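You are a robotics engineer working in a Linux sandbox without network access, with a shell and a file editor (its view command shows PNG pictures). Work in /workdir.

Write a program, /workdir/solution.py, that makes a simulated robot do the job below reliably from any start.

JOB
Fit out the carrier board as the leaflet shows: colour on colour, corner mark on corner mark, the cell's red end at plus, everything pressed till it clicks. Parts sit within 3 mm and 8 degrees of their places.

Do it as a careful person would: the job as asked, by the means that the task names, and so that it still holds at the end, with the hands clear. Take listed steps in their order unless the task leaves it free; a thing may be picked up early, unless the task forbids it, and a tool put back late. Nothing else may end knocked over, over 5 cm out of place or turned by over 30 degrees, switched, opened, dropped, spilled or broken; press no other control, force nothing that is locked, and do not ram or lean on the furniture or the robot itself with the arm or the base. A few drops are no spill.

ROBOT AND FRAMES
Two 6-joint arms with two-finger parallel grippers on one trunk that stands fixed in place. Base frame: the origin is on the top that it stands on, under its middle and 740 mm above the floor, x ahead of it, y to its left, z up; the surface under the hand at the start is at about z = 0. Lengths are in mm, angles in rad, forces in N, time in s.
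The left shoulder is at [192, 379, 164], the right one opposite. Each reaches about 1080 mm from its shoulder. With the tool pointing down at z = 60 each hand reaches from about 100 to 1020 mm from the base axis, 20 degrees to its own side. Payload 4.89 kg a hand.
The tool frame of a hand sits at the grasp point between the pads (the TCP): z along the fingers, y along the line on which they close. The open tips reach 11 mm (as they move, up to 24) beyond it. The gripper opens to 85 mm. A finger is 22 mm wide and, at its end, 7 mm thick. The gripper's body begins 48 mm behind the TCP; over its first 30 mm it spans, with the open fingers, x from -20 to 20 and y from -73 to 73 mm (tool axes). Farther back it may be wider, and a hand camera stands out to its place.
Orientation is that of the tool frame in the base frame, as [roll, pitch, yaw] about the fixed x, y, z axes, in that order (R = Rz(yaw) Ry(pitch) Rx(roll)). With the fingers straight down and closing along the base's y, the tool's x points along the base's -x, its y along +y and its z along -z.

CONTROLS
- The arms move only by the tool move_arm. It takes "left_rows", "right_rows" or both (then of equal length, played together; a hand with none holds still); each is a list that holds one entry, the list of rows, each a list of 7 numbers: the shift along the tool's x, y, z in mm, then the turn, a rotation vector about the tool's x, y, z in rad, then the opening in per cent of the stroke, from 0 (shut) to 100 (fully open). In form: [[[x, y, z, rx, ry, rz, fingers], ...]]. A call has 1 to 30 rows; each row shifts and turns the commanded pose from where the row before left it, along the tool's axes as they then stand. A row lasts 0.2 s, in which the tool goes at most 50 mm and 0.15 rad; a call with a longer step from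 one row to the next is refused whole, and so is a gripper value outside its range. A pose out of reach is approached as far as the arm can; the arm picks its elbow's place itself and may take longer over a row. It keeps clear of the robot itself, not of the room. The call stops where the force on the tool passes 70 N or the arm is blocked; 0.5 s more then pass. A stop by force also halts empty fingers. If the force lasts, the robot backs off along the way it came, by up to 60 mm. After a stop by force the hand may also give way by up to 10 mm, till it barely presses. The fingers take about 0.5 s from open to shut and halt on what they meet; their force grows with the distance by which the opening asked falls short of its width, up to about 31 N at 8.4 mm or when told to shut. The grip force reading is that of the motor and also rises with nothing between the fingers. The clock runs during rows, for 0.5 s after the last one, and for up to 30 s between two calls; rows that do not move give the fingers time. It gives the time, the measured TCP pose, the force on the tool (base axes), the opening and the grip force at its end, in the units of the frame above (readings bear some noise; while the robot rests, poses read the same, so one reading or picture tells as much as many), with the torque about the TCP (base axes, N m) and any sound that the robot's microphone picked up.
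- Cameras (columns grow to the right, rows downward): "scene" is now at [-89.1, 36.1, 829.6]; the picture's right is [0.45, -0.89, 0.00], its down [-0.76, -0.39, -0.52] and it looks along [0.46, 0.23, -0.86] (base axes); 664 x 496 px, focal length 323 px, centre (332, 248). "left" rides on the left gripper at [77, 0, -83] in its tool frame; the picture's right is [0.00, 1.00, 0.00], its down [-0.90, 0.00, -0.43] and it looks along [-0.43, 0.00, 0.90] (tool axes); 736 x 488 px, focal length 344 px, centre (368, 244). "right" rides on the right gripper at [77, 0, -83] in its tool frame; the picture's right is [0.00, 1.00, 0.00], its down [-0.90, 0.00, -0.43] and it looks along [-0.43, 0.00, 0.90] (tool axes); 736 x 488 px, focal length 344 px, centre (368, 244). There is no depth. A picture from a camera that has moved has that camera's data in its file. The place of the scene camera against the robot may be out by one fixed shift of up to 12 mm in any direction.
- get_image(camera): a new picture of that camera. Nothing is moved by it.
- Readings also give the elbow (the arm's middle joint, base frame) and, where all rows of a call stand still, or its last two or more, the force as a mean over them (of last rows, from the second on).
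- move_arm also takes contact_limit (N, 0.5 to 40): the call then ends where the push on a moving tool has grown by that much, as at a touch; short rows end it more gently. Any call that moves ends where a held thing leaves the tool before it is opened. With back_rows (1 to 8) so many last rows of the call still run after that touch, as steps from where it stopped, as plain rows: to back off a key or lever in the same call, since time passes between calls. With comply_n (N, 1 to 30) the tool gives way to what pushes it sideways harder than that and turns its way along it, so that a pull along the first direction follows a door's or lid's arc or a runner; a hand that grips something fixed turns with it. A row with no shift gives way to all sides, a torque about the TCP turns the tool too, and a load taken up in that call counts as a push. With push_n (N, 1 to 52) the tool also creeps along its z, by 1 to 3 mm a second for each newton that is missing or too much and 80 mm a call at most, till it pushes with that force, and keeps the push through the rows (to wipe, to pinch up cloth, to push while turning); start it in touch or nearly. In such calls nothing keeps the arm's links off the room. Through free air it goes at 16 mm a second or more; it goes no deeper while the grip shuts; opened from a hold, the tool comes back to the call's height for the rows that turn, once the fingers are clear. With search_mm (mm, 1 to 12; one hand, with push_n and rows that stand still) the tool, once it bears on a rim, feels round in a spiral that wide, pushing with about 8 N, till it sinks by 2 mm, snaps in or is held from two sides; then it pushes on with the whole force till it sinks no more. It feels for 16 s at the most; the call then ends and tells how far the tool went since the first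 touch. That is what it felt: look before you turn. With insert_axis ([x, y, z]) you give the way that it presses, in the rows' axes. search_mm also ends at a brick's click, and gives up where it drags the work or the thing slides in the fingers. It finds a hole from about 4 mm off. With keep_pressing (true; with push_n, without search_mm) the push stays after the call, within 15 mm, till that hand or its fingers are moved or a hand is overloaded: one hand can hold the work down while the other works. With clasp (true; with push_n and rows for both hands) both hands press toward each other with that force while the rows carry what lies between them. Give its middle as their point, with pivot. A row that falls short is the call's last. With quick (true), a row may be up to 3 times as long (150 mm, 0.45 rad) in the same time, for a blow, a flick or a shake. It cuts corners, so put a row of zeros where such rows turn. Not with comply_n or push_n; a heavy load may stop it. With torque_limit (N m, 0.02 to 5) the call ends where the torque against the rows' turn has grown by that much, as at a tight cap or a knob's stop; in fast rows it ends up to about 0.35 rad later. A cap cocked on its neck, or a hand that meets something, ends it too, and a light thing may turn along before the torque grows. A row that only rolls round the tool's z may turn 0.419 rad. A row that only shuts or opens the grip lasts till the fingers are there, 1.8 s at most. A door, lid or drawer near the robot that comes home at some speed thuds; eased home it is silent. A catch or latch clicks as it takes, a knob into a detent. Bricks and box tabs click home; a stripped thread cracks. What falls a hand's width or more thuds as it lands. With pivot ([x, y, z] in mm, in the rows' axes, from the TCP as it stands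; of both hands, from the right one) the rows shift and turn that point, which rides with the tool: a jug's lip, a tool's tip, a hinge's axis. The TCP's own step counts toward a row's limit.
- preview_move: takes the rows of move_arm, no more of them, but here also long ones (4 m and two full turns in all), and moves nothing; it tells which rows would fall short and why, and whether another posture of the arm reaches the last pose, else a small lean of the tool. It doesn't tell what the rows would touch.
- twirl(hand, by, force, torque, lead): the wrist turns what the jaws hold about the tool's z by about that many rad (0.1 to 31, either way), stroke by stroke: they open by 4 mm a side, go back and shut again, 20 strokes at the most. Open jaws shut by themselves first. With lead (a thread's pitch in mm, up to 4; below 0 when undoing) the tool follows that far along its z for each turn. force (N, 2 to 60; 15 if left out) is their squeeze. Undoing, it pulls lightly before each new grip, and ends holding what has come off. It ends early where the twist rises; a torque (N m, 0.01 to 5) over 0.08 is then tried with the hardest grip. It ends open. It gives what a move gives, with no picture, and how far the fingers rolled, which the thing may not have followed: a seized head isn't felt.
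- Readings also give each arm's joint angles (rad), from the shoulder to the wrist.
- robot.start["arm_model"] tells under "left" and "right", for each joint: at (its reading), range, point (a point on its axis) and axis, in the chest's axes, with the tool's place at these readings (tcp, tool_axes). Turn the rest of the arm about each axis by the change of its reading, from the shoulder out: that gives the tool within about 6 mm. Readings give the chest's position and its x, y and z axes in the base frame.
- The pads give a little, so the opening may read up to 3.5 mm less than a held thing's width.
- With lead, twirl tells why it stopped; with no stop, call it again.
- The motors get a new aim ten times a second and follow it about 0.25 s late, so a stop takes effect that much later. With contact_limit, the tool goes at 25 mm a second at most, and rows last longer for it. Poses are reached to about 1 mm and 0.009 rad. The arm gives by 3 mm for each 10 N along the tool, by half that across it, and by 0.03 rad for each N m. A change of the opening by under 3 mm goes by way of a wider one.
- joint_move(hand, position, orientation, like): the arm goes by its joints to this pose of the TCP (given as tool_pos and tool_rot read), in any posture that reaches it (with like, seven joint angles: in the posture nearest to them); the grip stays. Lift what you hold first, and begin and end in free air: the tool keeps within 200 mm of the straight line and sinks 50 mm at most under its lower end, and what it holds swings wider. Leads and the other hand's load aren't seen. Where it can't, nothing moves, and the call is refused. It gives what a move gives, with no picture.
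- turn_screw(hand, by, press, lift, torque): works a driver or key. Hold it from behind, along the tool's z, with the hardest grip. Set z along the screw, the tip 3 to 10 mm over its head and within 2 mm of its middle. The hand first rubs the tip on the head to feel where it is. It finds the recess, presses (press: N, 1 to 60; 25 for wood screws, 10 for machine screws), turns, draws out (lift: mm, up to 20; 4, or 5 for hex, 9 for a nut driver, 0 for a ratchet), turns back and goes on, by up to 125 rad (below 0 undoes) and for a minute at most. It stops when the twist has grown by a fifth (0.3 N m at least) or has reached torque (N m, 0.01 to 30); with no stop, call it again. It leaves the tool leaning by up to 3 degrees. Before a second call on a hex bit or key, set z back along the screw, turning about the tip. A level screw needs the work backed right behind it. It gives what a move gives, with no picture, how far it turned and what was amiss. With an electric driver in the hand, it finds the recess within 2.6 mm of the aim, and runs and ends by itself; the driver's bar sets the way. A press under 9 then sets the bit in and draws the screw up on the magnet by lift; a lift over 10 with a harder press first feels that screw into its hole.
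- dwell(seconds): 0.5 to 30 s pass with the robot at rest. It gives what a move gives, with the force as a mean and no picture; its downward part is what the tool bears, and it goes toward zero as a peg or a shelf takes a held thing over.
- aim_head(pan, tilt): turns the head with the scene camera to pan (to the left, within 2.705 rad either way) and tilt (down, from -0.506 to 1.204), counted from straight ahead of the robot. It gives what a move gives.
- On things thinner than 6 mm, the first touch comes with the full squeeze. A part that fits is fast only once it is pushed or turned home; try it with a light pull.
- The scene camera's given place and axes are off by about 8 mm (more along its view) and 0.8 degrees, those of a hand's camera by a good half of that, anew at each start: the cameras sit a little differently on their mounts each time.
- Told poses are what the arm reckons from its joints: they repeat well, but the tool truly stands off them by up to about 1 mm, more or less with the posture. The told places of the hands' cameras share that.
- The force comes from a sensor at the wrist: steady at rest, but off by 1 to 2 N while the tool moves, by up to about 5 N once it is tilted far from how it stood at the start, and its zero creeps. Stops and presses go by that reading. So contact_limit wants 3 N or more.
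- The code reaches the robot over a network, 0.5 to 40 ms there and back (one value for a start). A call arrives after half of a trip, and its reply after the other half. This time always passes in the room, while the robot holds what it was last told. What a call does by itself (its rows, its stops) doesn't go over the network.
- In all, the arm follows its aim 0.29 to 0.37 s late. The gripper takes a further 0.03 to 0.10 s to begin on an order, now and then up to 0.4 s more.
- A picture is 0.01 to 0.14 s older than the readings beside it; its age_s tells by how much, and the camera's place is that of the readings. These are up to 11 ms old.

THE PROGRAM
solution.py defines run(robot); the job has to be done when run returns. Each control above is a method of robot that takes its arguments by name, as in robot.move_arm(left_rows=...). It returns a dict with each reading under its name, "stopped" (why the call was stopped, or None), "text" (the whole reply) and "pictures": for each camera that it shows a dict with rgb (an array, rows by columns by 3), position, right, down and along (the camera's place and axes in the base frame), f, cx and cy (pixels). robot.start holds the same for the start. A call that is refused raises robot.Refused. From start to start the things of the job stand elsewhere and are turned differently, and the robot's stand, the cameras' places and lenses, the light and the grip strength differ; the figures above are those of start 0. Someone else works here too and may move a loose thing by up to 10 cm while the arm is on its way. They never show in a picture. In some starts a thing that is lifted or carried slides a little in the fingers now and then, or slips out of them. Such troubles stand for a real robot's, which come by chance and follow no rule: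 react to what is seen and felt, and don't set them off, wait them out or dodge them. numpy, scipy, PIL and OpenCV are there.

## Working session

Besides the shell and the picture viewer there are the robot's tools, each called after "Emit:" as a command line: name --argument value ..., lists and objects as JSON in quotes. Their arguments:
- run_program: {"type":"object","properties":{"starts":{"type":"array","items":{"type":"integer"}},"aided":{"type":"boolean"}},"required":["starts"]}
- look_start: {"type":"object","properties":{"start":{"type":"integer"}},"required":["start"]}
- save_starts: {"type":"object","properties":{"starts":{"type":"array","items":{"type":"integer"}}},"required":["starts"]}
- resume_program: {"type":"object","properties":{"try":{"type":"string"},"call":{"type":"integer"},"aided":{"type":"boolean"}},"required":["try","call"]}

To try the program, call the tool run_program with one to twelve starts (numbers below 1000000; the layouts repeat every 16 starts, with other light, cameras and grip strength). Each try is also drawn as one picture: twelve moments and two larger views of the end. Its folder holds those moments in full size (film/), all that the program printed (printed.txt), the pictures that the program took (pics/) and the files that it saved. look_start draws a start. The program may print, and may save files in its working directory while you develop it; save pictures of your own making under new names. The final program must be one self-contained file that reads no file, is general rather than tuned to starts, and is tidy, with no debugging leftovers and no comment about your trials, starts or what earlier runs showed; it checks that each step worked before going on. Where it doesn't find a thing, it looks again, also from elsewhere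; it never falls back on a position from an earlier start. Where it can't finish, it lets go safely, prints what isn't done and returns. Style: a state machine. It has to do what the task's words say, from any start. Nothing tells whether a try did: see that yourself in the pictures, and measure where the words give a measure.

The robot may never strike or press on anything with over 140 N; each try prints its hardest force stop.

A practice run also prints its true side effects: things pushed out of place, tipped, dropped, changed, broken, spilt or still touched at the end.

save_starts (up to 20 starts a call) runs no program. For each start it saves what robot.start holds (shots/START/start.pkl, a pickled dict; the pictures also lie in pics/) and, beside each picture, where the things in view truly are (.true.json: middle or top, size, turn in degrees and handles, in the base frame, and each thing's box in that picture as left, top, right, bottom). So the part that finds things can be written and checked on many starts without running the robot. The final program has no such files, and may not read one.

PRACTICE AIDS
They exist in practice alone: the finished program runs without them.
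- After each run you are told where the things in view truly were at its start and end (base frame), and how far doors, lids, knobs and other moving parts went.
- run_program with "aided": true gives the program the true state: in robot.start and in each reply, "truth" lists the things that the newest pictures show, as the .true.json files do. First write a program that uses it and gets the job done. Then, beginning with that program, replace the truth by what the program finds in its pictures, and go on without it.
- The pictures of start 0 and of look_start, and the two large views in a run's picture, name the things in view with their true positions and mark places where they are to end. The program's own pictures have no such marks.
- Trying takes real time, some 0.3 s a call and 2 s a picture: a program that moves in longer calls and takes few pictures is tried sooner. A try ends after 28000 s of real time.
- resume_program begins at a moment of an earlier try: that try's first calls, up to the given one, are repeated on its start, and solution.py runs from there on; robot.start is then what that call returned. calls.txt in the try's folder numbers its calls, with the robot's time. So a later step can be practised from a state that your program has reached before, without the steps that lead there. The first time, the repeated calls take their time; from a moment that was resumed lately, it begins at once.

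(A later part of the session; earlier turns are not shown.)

```bash
cd /workdir && ls && cat build.sh && wc -l src/*.py && cat src/60_job.py
```

```text
__pycache__
build.sh
dev
pics
runs
shots
solution.py
src
start0
#!/bin/sh
# usage: build.sh [final | hookfile]
cd /workdir
cat src/[0-9]*.py > solution.py
if [ "$1" != final ]; then
  if [ -n "$1" ]; then sed "/^#HOOK/r $1" dev/debug_tail.py >> solution.py; else cat dev/debug_tail.py >> solution.py; fi
fi
python -m py_compile solution.py && wc -l solution.py
   109 src/10_base.py
   327 src/20_shapes.py
   294 src/30_vision.py
   358 src/40_arms.py
   517 src/50_table.py
   542 src/60_job.py
  2147 total
# ---------------------------------------------------------------------------------------------
# The job, as a state machine: each state is a method that gives the next one
# ---------------------------------------------------------------------------------------------

ATTEMPTS = 20           # looks at a part, each followed by a try to fit it, before it is given up
PRESSES = 4             # on a part that does not go home, before it is taken out and set in anew
ENTERED = 3.2           # how far above its resting level a part may stop and yet be in its socket
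CARRY_LEVEL = 48.0      # of a carried part's lowest point
MIDDLE, SIDES = [(0, -0.28)], [(-0.33, -0.15), (0.33, -0.15)]       # spots in a hand's picture


class Job:
    def __init__(self, robot):
        self.robot = robot
        self.workspace = Workspace(robot)
        self.table = Table()
        self.planner = Planner(self.workspace, self.table)
        self.waiting = list(STEPS)
        self.arm = self.workspace.arms[0]
        self.step = self.kind = self.sighting = self.plan = self.last_seen = None
        self.held = None        # the held part in the tool's frame
        self.home = None        # the part's place, as the working hand sees it from close by
        self.attempts = self.presses = 0
        self.overview = []      # the first pictures of the table, each with the spot that it is aimed at
        self.hunt = iter(())    # the search for the present part
        self.worth = None       # the least score of a sighting that is worth a close look, and its greatest distance
        self.doubts = []        # spots at which the present part was sought in vain, each with a weight

    def run(self):
        state = self.find_leaflet
        while state:
            try:
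                state = state()
            except (Trouble, self.robot.Refused) as trouble:
                print(f'{state.__name__}: {trouble}')
                state = self.after_trouble(state)
        for kind, x, y in STEPS:
            if (kind, x, y) not in self.table.fitted:
                print(f'Not done: the {kind.name} is not in its place.')

    def after_trouble(self, state):
        """The state that follows one that has failed."""
        self.attempts += 0.5
        if state in (self.choose_grasp, self.pick):
            self.doubts.append((self.sighting.centre, 0.03 if self.plan else 0.15))
        if state in (self.check_seat, self.press):
            self.look_for_it_near(self.place(self.table.board))
        if state == self.finish:
            return None
        if self.step is None:
            return self.find_board if self.table.leaflet and self.attempts < 1.5 else self.finish
        return self.finish if state == self.recover else self.recover

    # Getting to know the table

    def find_leaflet(self):
        """The leaflet, and the wall behind it, have to be known before an arm swings about."""
        picture = self.robot.start['pictures']['scene']
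        for _ in range(4):
            view = self.workspace.view(picture, Lens())
            ground = grid(np.arange(80, 400, 10), np.arange(-600, 600, 10))
            view.lens.balance = neutral_balance(view.sample(view.project(ground))[view.shows(ground)])
            spots = grid(np.arange(0, 1250, 140), np.arange(-1190, 1200, 140)).reshape(-1, 3)
            in_frame = (abs(view.project(spots) - view.middle) < view.middle).all(1)
            spots = spots[in_frame & (abs(norm(spots) - 800) < 500)]
            score, pose = best_fit(LEAFLET, [view], sweep(LEAFLET, [view], spots, 80, 8, 0.2), SLIDING, (6, 4, 2))
            if score > 0.26:
                self.table.leaflet = pose
                self.workspace.furnish(pose, 22)
                return self.find_board
            for arm in self.workspace.arms:
                east, north, _ = arm.pose.p - arm.shoulder
                inward = min(1.2, 0.35 - arm.sign * np.arctan2(north, east))
                place = arm.shoulder + (330 * np.cos(inward), -330 * np.sin(inward) * arm.sign, 240)
                arm.slide(arm.pose.shifted(Z * (place[2] - arm.pose.p[2])), 40)
                arm.slide(Pose(Posture(arm, place[None], -Z[None]).rotations(np.zeros(1))[0], place), 40)
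            picture = self.robot.get_image(camera='scene')['pictures']['scene']
        raise Trouble('the leaflet is not to be seen')

    def cells(self, half_width, depth, spacing):
        """Points that cover the free table in front of the leaflet."""
        cells = self.table.leaflet(grid(np.arange(-half_width, half_width + 1, spacing),
                                        np.arange(-depth, depth - 640, spacing), 8).reshape(-1, 3))
        feet = np.vstack([MAST[:1]] + [arm.pedestal[:1] for arm in self.workspace.arms])
        clear = (norm(cells[:, None] - feet[:, :3]) - feet[:, 3]).min(1)
        return cells[(clear > 25) & (self.workspace.furniture.distance(cells) > 8)]

    def cover(self, cells, distance, enough):
        """Take pictures from above, one by one, till no more than enough of the cells are unseen."""
        failures = 0
        while len(cells) > enough and failures < 4:
            options = []
            for target, arm in itertools.product(cells[::len(cells) // 14 + 1], self.workspace.arms):
                for cost, pose in self.workspace.viewpoints(arm, target, distance, MIDDLE)[::2]:
                    camera = pose @ CAMERA_IN_TOOL
                    right, down, depth = camera.local(cells).T
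                    seen = (abs(right) < 0.95 * depth) & (abs(down / depth + 0.28) < 0.37) & (depth < 1.15 * distance)
                    seen &= ~behind_balls(camera.p, cells, np.vstack([MAST, arm.posture([pose]).links()[0][0]]))
                    options.append((seen.sum() / (4 + cost), arm, pose, target))
            if not options:
                return
            _, arm, pose, target = max(options, key=lambda option: option[0])
            cells = cells[norm(cells - target) > 1]
            try:
                view = self.workspace.look_from(arm, [(0, pose)], target)
            except Trouble:
                failures += 1
                continue
            whole = view.shows(cells[:, None] + grid([-22, 22], [-22, 22]).reshape(-1, 3)).all(1)
            sight = cells - view.camera.p
            cells = cells[~(whole & (norm(sight[:, :2]) < -1.25 * sight[:, 2]))]
            yield view, target

    def find_board(self):
        """Look the table over from above, and find the board in those pictures."""
        shape, self.overview = self.table.board_shape, []
        for half_width, depth, distance in ((620, 600, 370), (800, 720, 450)):
            cells = self.cells(half_width, depth, 35)
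            self.overview += self.cover(cells, distance, len(cells) // 16)
            views = [view for view, _ in self.overview]
            green = np.max([likeness(view.sample(view.project(cells + Z * 10)[None], 3)[0], shape.paint[0])
                            * view.shows(cells) for view in views], 0)
            amount = (norm(cells[:, None] - cells) < 110) @ green
            spot = cells[amount.argmax()] * (1, 1, 0)
            near = cells[norm(cells - spot) < 150]
            views = sorted(views, key=lambda view: -view.shows(near).sum())[:1]
            guesses = [pose for _, pose in search(shape, views, spot, 90, upright_rotations(shape), 3)]
            score, pose = best_fit(shape, views, guesses, slack((30, 30, 6), (0.01, 0.01, 0.2)), (9, 5, 3, 2))
            if score > 0.25:
                self.table.board = Pose.flat(*pose.p[:2], BOARD_TOP, pose.yaw)
                return self.learn_cameras
        raise Trouble('the board is not to be seen')

    def learn_cameras(self):
        """Show the board to each hand's camera from all round, to learn how that camera sits."""
        table = self.table
        for arm in self.workspace.arms:
            views = []
            for distance in (260, 190, 260, 190):
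                rights = [view.camera.R[:, 0] for view in views]
                options = [(0.3 * cost + 4 * max([pose.R[:, 1] @ right for right in rights], default=0), pose)
                           for cost, pose in self.workspace.viewpoints(arm, table.board.p, distance, SIDES)]
                views.append(self.workspace.look_from(arm, options, table.board.p))
            table.board = calibrate(table.board_shape, views, table.board)
            if agreement(table.board_shape, table.board, views) < 0.3:
                raise Trouble(f"the {arm.side} camera's pictures of the board do not agree")
        return self.map_table

    def map_table(self):
        """With the cameras known, place the leaflet, the trays and the parts in the first pictures."""
        table, views = self.table, [view for view, _ in self.overview]
        facing = sorted(views, key=lambda view: -view.shows(table.leaflet(LEAFLET.points)).sum())[:3]
        guesses = [table.leaflet @ Pose.flat(28 * x, 28 * y, 0, 0.08 * yaw)
                   for x, y, yaw in itertools.product((0, -1, 1), repeat=3)]
        _, table.leaflet = best_fit(LEAFLET, facing, guesses, SLIDING, (18, 9, 5, 3))
        self.workspace.furnish(table.leaflet, 4)
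        for side in (-1, 1):
            guesses = search(TRAY, views, table.leaflet((side * 340, -300, 0)), 200, upright_rotations(TRAY), 4)
            _, tray = best_fit(TRAY, views, [pose for _, pose in guesses], SLIDING, (14, 7, 4, 2))
            if max(Outline(TRAY, tray, view).support(tray) for view in views) > 0.45:
                table.trays.append(tray)
        for view, target in self.overview:
            table.scan(view, target, 420)
        return self.next_step

    # Finding a part

    def next_step(self):
        self.step = self.waiting.pop(0) if self.waiting else None
        if self.step is None:
            return self.finish
        self.kind, self.attempts, self.doubts = self.step[0], 0, []
        self.planner = Planner(self.workspace, self.table)
        self.begin_hunt(None)
        self.listen_anew()
        return self.find_part

    def begin_hunt(self, last_seen):
        self.last_seen, self.hunt = last_seen, self.further_views(last_seen)
        self.worth = next(self.hunt)

    def further_views(self, last_seen):
        """Look for the part near where it was, then ever wider. Yields which sightings are now worth a close look."""
        if last_seen is not None:
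            yield SURE, 160
            cells = self.cells(800, 780, 25)
            for view, target in self.cover(cells[norm(cells - last_seen) < 125], 280, 2):
                self.table.scan(view, target, 300)
                yield SURE, 160
                self.table.scan(view, last_seen, 220, [self.kind], tumbled=True)
                yield SURE, 160
            yield 0.7 * SURE, 160
        yield 0.75 * SURE, None
        for distance, tumbled in ((360, False), (300, True)):
            for view, target in self.cover(self.cells(700, 720, 35), distance, 6):
                self.table.scan(view, target, 400, [self.kind] if tumbled else None, tumbled)
                yield SURE, None
            yield 0.6 * SURE, None

    def promise(self, sighting):
        """A sighting's score, less the doubts about its spot."""
        return sighting.score - sum(weight for spot, weight in self.doubts if norm((spot - sighting.centre)[:2]) < 15)

    def find_part(self):
        """Choose the likeliest sighting of the part; without one, look again."""
        if self.attempts >= ATTEMPTS:
            print(f'The {self.kind.name} is given up.')
            return self.next_step
        least, reach = self.worth
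        sightings = [each for each in self.table.sightings if each.kind is self.kind and self.promise(each) > least
                     and not self.table.is_piece(each) and (not reach or norm(each.centre - self.last_seen) < reach)]
        if sightings:
            self.sighting = max(sightings, key=self.promise)
            return self.inspect
        self.worth = next(self.hunt, None)
        if self.worth is None:
            print(f'The whole table has been searched for the {self.kind.name}.')
            self.attempts, self.doubts = self.attempts + ATTEMPTS / 3, []
            self.begin_hunt(self.last_seen)
        return self.find_part

    def close_views(self, target):
        """Two close pictures of a spot from different directions, by the hand that is better placed for that."""
        def options(arm, eye=None):
            """Viewpoints; given where the first picture is taken from, those near it cost more."""
            def overlap(pose):
                return 0 if eye is None else 0.55 - norm(unit(pose(CAMERA_IN_TOOL.p) - target) - unit(eye - target))

            return [(cost + extra + 10 * max(0, overlap(pose)), pose)
                    for distance, spots, extra in ((175, SIDES, 0), (175, MIDDLE, 1.5), (230, SIDES + MIDDLE, 2.5))
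                    for cost, pose in self.workspace.viewpoints(arm, target, distance, spots)]

        def awkwardness(arm):
            first, pose = min(options(arm), key=lambda option: option[0], default=(np.inf, arm.pose))
            second = min([cost for cost, _ in options(arm, pose(CAMERA_IN_TOOL.p))], default=np.inf)
            return first + second + abs(norm((target - arm.shoulder)[:2]) - 480) / 75

        for arm in sorted(self.workspace.arms, key=awkwardness):
            self.arm = arm
            try:
                view = self.workspace.look_from(arm, options(arm), target)
                return [view, self.workspace.look_from(arm, options(arm, view.camera.p), target)]
            except Trouble:
                continue
        raise Trouble('neither camera finds a place to look from')

    def inspect(self):
        """Measure the part and what lies about it from close by."""
        table, expected = self.table, self.sighting
        table.sightings.remove(expected)
        views = self.close_views(expected.centre)
        self.sighting = identify(self.kind, views, table.on_floor(expected.centre), 16)
        found, centre = self.sighting.score > SURE and table.is_loose(self.sighting), self.sighting.centre
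        if found and self.in_socket(self.sighting.pose):
            if self.presses < PRESSES:
                self.attempts += 1
                return self.judge(self.sighting.pose)
        elif found:
            table.forget(centre, 50)
            for view in views:
                table.scan(view, centre, 76)
            found = not table.is_piece(self.sighting) and not table.is_fixture(self.sighting, views)
        if not found:
            self.attempts += 0.1
            self.doubts.append((expected.centre, 0.12))
            if self.last_seen is None and expected.score > 1.25 * SURE:
                self.begin_hunt(expected.centre)
            return self.find_part
        self.attempts += 1
        self.begin_hunt(centre)
        table.forget(centre, 0.5 * min(self.kind.shape.high[:2] - self.kind.shape.low[:2]) + 5)
        table.sightings = [sighting for sighting in table.sightings
                           if self.kind.shape.distance(self.sighting.pose.local(sighting.centre)) > 4] + [self.sighting]
        table.trays = [refine(TRAY, tray, views, slack((3, 3, 1e-3), (1e-5, 1e-5, 0.01)),
                              use=lambda points: norm(points - centre) < 120) for tray in table.trays]
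        on_its_side = abs(self.sighting.pose.R[2, 2]) < 0.5
        return self.find_bore if self.kind.shape.axis is Z and on_its_side else self.choose_grasp

    def find_bore(self):
        """A knob or cap lies on its side: look at one of its ends to tell which way round it is."""
        shape, part, centre = self.kind.shape, self.sighting.pose, self.sighting.centre
        options = [(cost - 15 * min(0.7, abs(unit(pose(CAMERA_IN_TOOL.p) - centre) @ part.R[:, 2])), pose)
                   for cost, pose in self.workspace.viewpoints(self.arm, centre, 175, [(0, 0)])]
        if options:
            view = self.workspace.look_from(self.arm, options, centre)
            if upside_down(shape, refine(shape, part, [view], slack(1, 0.02), (3, 2)), [view]):
                self.sighting.pose = part.turned(turn(part.R[:, 0] * PI), centre)
        return self.choose_grasp

    # Moving a part

    def choose_grasp(self):
        self.plan = self.planner.direct(self.sighting, self.step, self.arm) or self.planner.roundabout(self.sighting)
        if self.plan is None:
            raise Trouble(f'the fingers cannot get at the {self.kind.name}')
        self.arm = self.plan.arm
        return self.pick

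    def pick(self):
        """Hover, see that the part is still there, go down gently and close the fingers."""
        arm, plan, shape = self.arm, self.plan, self.kind.shape
        tool = plan.pick @ plan.grasp.hand
        way = self.workspace.approach(tool)
        arm.opening = plan.opening
        self.planner.tried.append(tool)
        hover, *descent = (tool.shifted(way * rise) for rise in (45, 30, 15, 0))
        if self.workspace.travel(arm, hover, onward=descent):
            raise Trouble('the hand did not get above the part')
        view = self.workspace.look(arm)
        if view.shows(self.sighting.centre[None], 30)[0]:
            part = refine(shape, plan.pick, [view], slack((2, 2, 0.1), (1e-3, 1e-3, 0.02)), (5, 3, 2))
            score = Outline(shape, part, view).support(part)
            if score < 0.33 - 0.03 * self.attempts:
                self.planner.tried.pop()
                return self.find_part
            tool = part @ plan.grasp.hand
        self.planner.misses += 1
        bottom = tool.shifted(-way * plan.grasp.lack)
        stopped = arm.slide(tool.shifted(way * 22), 12, rest=1) or arm.slide(bottom, 2.5, contact_limit=5)
        if stopped and norm(arm.pose.p - tool.p) < 6:      # after a touch the hand stands off further than it need
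            arm.slide(bottom.shifted(way * 1.2), 1, contact_limit=4)
        held = plan.grasp.hand.inverse.shifted((tool.p - arm.pose.p) @ tool.R * (1, 0, 1))
        short, (_, _, within) = (arm.pose.p - tool.p) @ way, bite(shape, held.inverse, finger_reach(plan.grasp.width))
        if short > (5 if within > 3.8 else 2.2):
            raise Trouble('the fingers did not get down beside the part')
        arm.grip(plan.grasp.width - SQUEEZE)
        if abs(arm.width - plan.grasp.width) > 1.6:
            gripped = arm.width
            arm.grip(plan.opening)
            raise Trouble(f'the fingers closed to {gripped:.1f} mm on a part of {plan.grasp.width:.0f} mm')
        self.held, self.planner.misses, self.doubts = held, 0, []
        arm.load = self.held(list(itertools.product(*zip(shape.low, shape.high))))
        self.table.forget(self.sighting.centre, 3)
        self.listen_anew()
        return self.carry

    def holding(self):
        return self.held is not None and abs(self.arm.width - self.plan.grasp.width) < 2.5

    def raised(self, tool):
        """The tool pose above this one at which the held part clears everything on the table."""
        return tool.shifted(self.workspace.upward(tool) * max(0, CARRY_LEVEL - tool(self.arm.load)[:, 2].min()))

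    def carry(self):
        """Lift the part and take it, low and slowly, to above its goal."""
        arm, plan = self.arm, self.plan
        goal = self.table.board @ plan.goal if plan.direct else plan.goal
        for _ in range(3):
            stopped = (arm.slide(self.raised(arm.pose), 8)
                       or self.workspace.travel(arm, self.raised(goal @ self.held.inverse), 22))
            if stopped:
                arm.grip(arm.opening)
            if not self.holding():
                return self.slipped
            if not stopped:
                return self.align if plan.direct else self.put_down
        raise Trouble(f'carrying was stopped: {stopped}')

    def slipped(self):
        """The part has left the fingers: look for it below them."""
        print(f'The {self.kind.name} slipped out of the fingers.')
        part = self.arm.pose @ self.held
        self.let_go()
        return self.look_for_it_near(part)

    def look_for_it_near(self, part):
        centre = part(self.kind.shape.centre)
        self.begin_hunt(self.table.on_floor(centre))
        self.table.sightings.append(Sighting(self.kind, part.shifted(self.last_seen + Z * 8 - centre), 1))
        return self.find_part

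    def let_go(self):
        """Open the fingers a little and draw them up."""
        arm = self.arm
        arm.grip(self.plan.grasp.width + 6)
        self.held, arm.load = None, np.zeros((0, 3))
        arm.slide(arm.pose.shifted(self.workspace.approach(arm.pose) * 45), 12, rest=2)

    def put_down(self):
        """Lower the held part till it touches, and leave it there."""
        arm = self.arm
        lowest = min(arm.pose(self.held(self.kind.shape.points))[:, 2].min(),
                     arm.pose(fingertips(arm.width))[:, 2].min() - 2)
        drop = lowest - self.table.floor_at(arm.pose(self.held.p))
        if arm.slide(arm.pose.shifted(-Z * drop), 2, contact_limit=4):
            arm.slide(arm.pose.shifted(Z), 2)
        part = arm.pose @ self.held
        self.let_go()
        return self.look_for_it_near(part)

    # Fitting a part

    def see_board(self, view):
        """The board as this hand sees it near the part's place, or None if it is no longer there."""
        table, site = self.table, self.table.board((*self.step[1:], 0))
        score, board = locate_board(table.board_shape, table.board, view, slack((8, 8, 0.1), (0.002, 0.002, 0.04)),
                                    lambda points: norm(points - site) < 130)
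        if score < (0.25 if norm(board((*self.step[1:], 0)) - site) < 3 else 0.42):
            return None
        table.board = Pose.flat(*board.p[:2], BOARD_TOP, board.yaw)
        return table.board.shifted(board((*self.step[1:], 0)) - table.board((*self.step[1:], 0)))

    def find_board_again(self):
        """The board has been moved: look for it from higher up."""
        table, shape, around = self.table, self.table.board_shape, self.table.board.p
        self.attempts += 1
        for distance in (280, 380):
            options = self.workspace.viewpoints(self.arm, around, distance, MIDDLE)
            view = self.workspace.look_from(self.arm, options, around)
            for _, guess in search(shape, [view], around * (1, 1, 0), 130, upright_rotations(shape), 2):
                score, board = locate_board(shape, guess, view, slack((20, 20, 0.1), (0.002, 0.002, 0.1)))
                if score > 0.42 and self.attempts < ATTEMPTS:
                    table.board = Pose.flat(*board.p[:2], BOARD_TOP, board.yaw)
                    return self.carry if self.holding() else self.look_for_it_near(self.place(table.board))
        raise Trouble('the board is not where it was')

    def place(self, board):
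        return board @ Pose.flat(*self.step[1:], self.kind.seat)

    def align(self):
        """See the held part, which may have slid or swung in the fingers, and the board in one picture."""
        arm, shape = self.arm, self.kind.shape
        view = self.workspace.look(arm)
        swings = () if shape.axis is Z else (-0.25, 0.25, -0.5, 0.5)
        freedom, fits = slack((2, 0.1, 0.1), (0.005, 0.02 if swings else 0.003, 0.003), arm.pose.R), []
        for slid, swung in [(slid, 0) for slid in (0, -3, 3, -6, 6)] + [(0, swung) for swung in swings]:
            guess = self.held.turned(turn(Y * swung), self.held(Z * self.kind.hold)).shifted(X * slid)
            part = refine(shape, arm.pose @ guess, [view], freedom)
            fits.append((Outline(shape, part, view).support(part) - 0.015 * abs(slid) - 0.15 * (swung != 0), part))
        _, part = max(fits, key=lambda fit: fit[0])
        self.held = arm.pose.inverse @ part
        view.hide(part(shape.points))
        board = self.see_board(view)
        if board is None:
            return self.find_board_again
        self.home = board @ self.plan.goal
        return self.insert

    def insert(self):
        """Set the held part into its socket. A round one, or one that lands on the rim, feels its way in."""
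        arm, kind = self.arm, self.kind
        resting = (self.home @ self.held.inverse).shifted(Z * (kind.rest - kind.seat))
        above = resting.shifted(Z * (kind.entry - kind.rest + 4))
        self.planner.tried.append(resting)
        if not arm.can_follow([above, resting]) or arm.follow([above.shifted(Z * 5), above], rest=1):
            raise Trouble(f'the {arm.side} arm does not get down to the socket')
        arm.slide(resting, 1.5, contact_limit=4)
        if self.holding() and (kind.shape.axis is Z or arm.pose.p[2] > resting.p[2] + ENTERED):
            arm.grip(0)
            arm.press(min(kind.push, 15), search_mm=3)
        if not self.holding():
            return self.slipped
        short = arm.pose.p[2] - resting.p[2]
        if short > ENTERED and not arm.clicked:
            raise Trouble(f'the {kind.name} does not enter its socket')
        self.let_go()
        return self.check_seat

    def check_seat(self):
        """Look how the part sits in its socket."""
        kind, view = self.kind, self.workspace.look(self.arm)
        board = self.see_board(view)
        if board is None:
            return self.find_board_again
        home = self.place(board)
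        score, part = seating(kind, home, view, self.clicked())
        return self.judge(part) if score > SURE and self.in_socket(part) else self.look_for_it_near(home)

    def in_socket(self, part):
        home = self.place(self.table.board)
        return any(pose.R[:, 0] @ home.R[:, 0] > 0.95 and pose.tilt < 0.75 and norm((pose.p - home.p)[:2]) < 4.5
                   for pose in alike(self.kind.shape, part))

    def listen_anew(self):
        self.presses = 0
        for arm in self.workspace.arms:
            arm.clicked = False

    def clicked(self):
        return any(arm.clicked for arm in self.workspace.arms)

    def judge(self, part):
        """A part is home once it has clicked and is seen to be down and level; after the last press, nearly so."""
        rise, tilt = part.p[2] - BOARD_TOP - self.kind.seat, part.tilt if self.kind.spread else 0
        down = rise < (1.3 if self.kind.spread else 2.2) and tilt < 0.078
        if down and self.clicked() or self.presses == PRESSES and rise < 2.5 and tilt < 0.11:
            self.table.mark_fitted(self.step)
            return self.next_step
        self.sighting = Sighting(self.kind, part, 1)
        return self.press if self.presses < PRESSES else self.look_for_it_near(part)

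    def press(self):
        """Press the part home with the fingertips; a module's raised end is first drawn level."""
        kind, part, home = self.kind, self.sighting.pose, self.place(self.table.board)
        self.table.forget(home.p, 25)
        high_end = np.sign(part.R[2, 1]) * min(kind.shape.high[1], 14) if kind.spread else 0
        askew = home.local(part.p)[2] < 3 and abs(part.R[2, 1]) > 0.04
        self.arm, tool = self.planner.thumb(self.step, self.arm, 0.5 * high_end * askew)
        arm, end = self.arm, (0, high_end, kind.deck)
        raised = (home.local(part(end)) - end) * (0.5, 1, 1) if kind.spread else Z * (kind.rest - kind.seat)
        touch = tool.shifted(home.R @ raised)
        arm.opening = kind.spread
        self.planner.tried.append(tool)
        if self.workspace.travel(arm, touch.shifted(Z * 8), 14, onward=[touch]):
            raise Trouble('the hand did not get above the part')
        self.planner.tried.pop()
        level = tool.shifted(home.R @ (raised[0], 0, min(raised[2], kind.rest - kind.seat - 1)))
        arm.follow(arm.line(arm.pose, touch, 2) + arm.line(touch, level, 1.5), contact_limit=12)
        arm.press(kind.push + (0 if self.clicked() else 5 * self.presses), comply_n=2)
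        self.presses += 1
        if arm.width > kind.spread + 3:     # the fingers have slid off to the part's sides, and would pull it out
            arm.grip(arm.width + 4)
        arm.slide(arm.pose.shifted(Z * 16), 10)
        arm.opening = 50
        arm.slide(tool.shifted(Z * 45), 12, rest=2)
        return self.check_seat

    # When something has gone wrong, and at the end

    def recover(self):
        """Set whatever is held aside, or else lift the hand; then start the part anew."""
        arm, plan = self.arm, self.plan
        if self.holding():
            part = Sighting(self.kind, arm.pose @ self.held, 1)
            goal = self.planner.aside(arm, part, plan.grasp) if plan.direct else None
            plan.goal, plan.direct = goal, False
            return self.carry if goal else self.put_down
        self.held, arm.load = None, np.zeros((0, 3))
        if arm.slide(arm.pose.shifted(self.workspace.approach(arm.pose) * max(0, 80 - arm.pose.p[2])), 10):
            arm.slide(arm.pose.shifted(-arm.pose.R[:, 2] * 50), 10)     # the way up is barred: back along the fingers
        return self.find_part

    def finish(self):
        """Take both hands well clear of the work."""
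        if self.table.board is not None:
            work = np.array([[*self.table.board.p, 120]])
            for arm in [arm for arm in self.workspace.arms if not self.workspace.park(arm, work)]:
                self.workspace.park(arm, work)


def run(robot):
    Job(robot).run()
```

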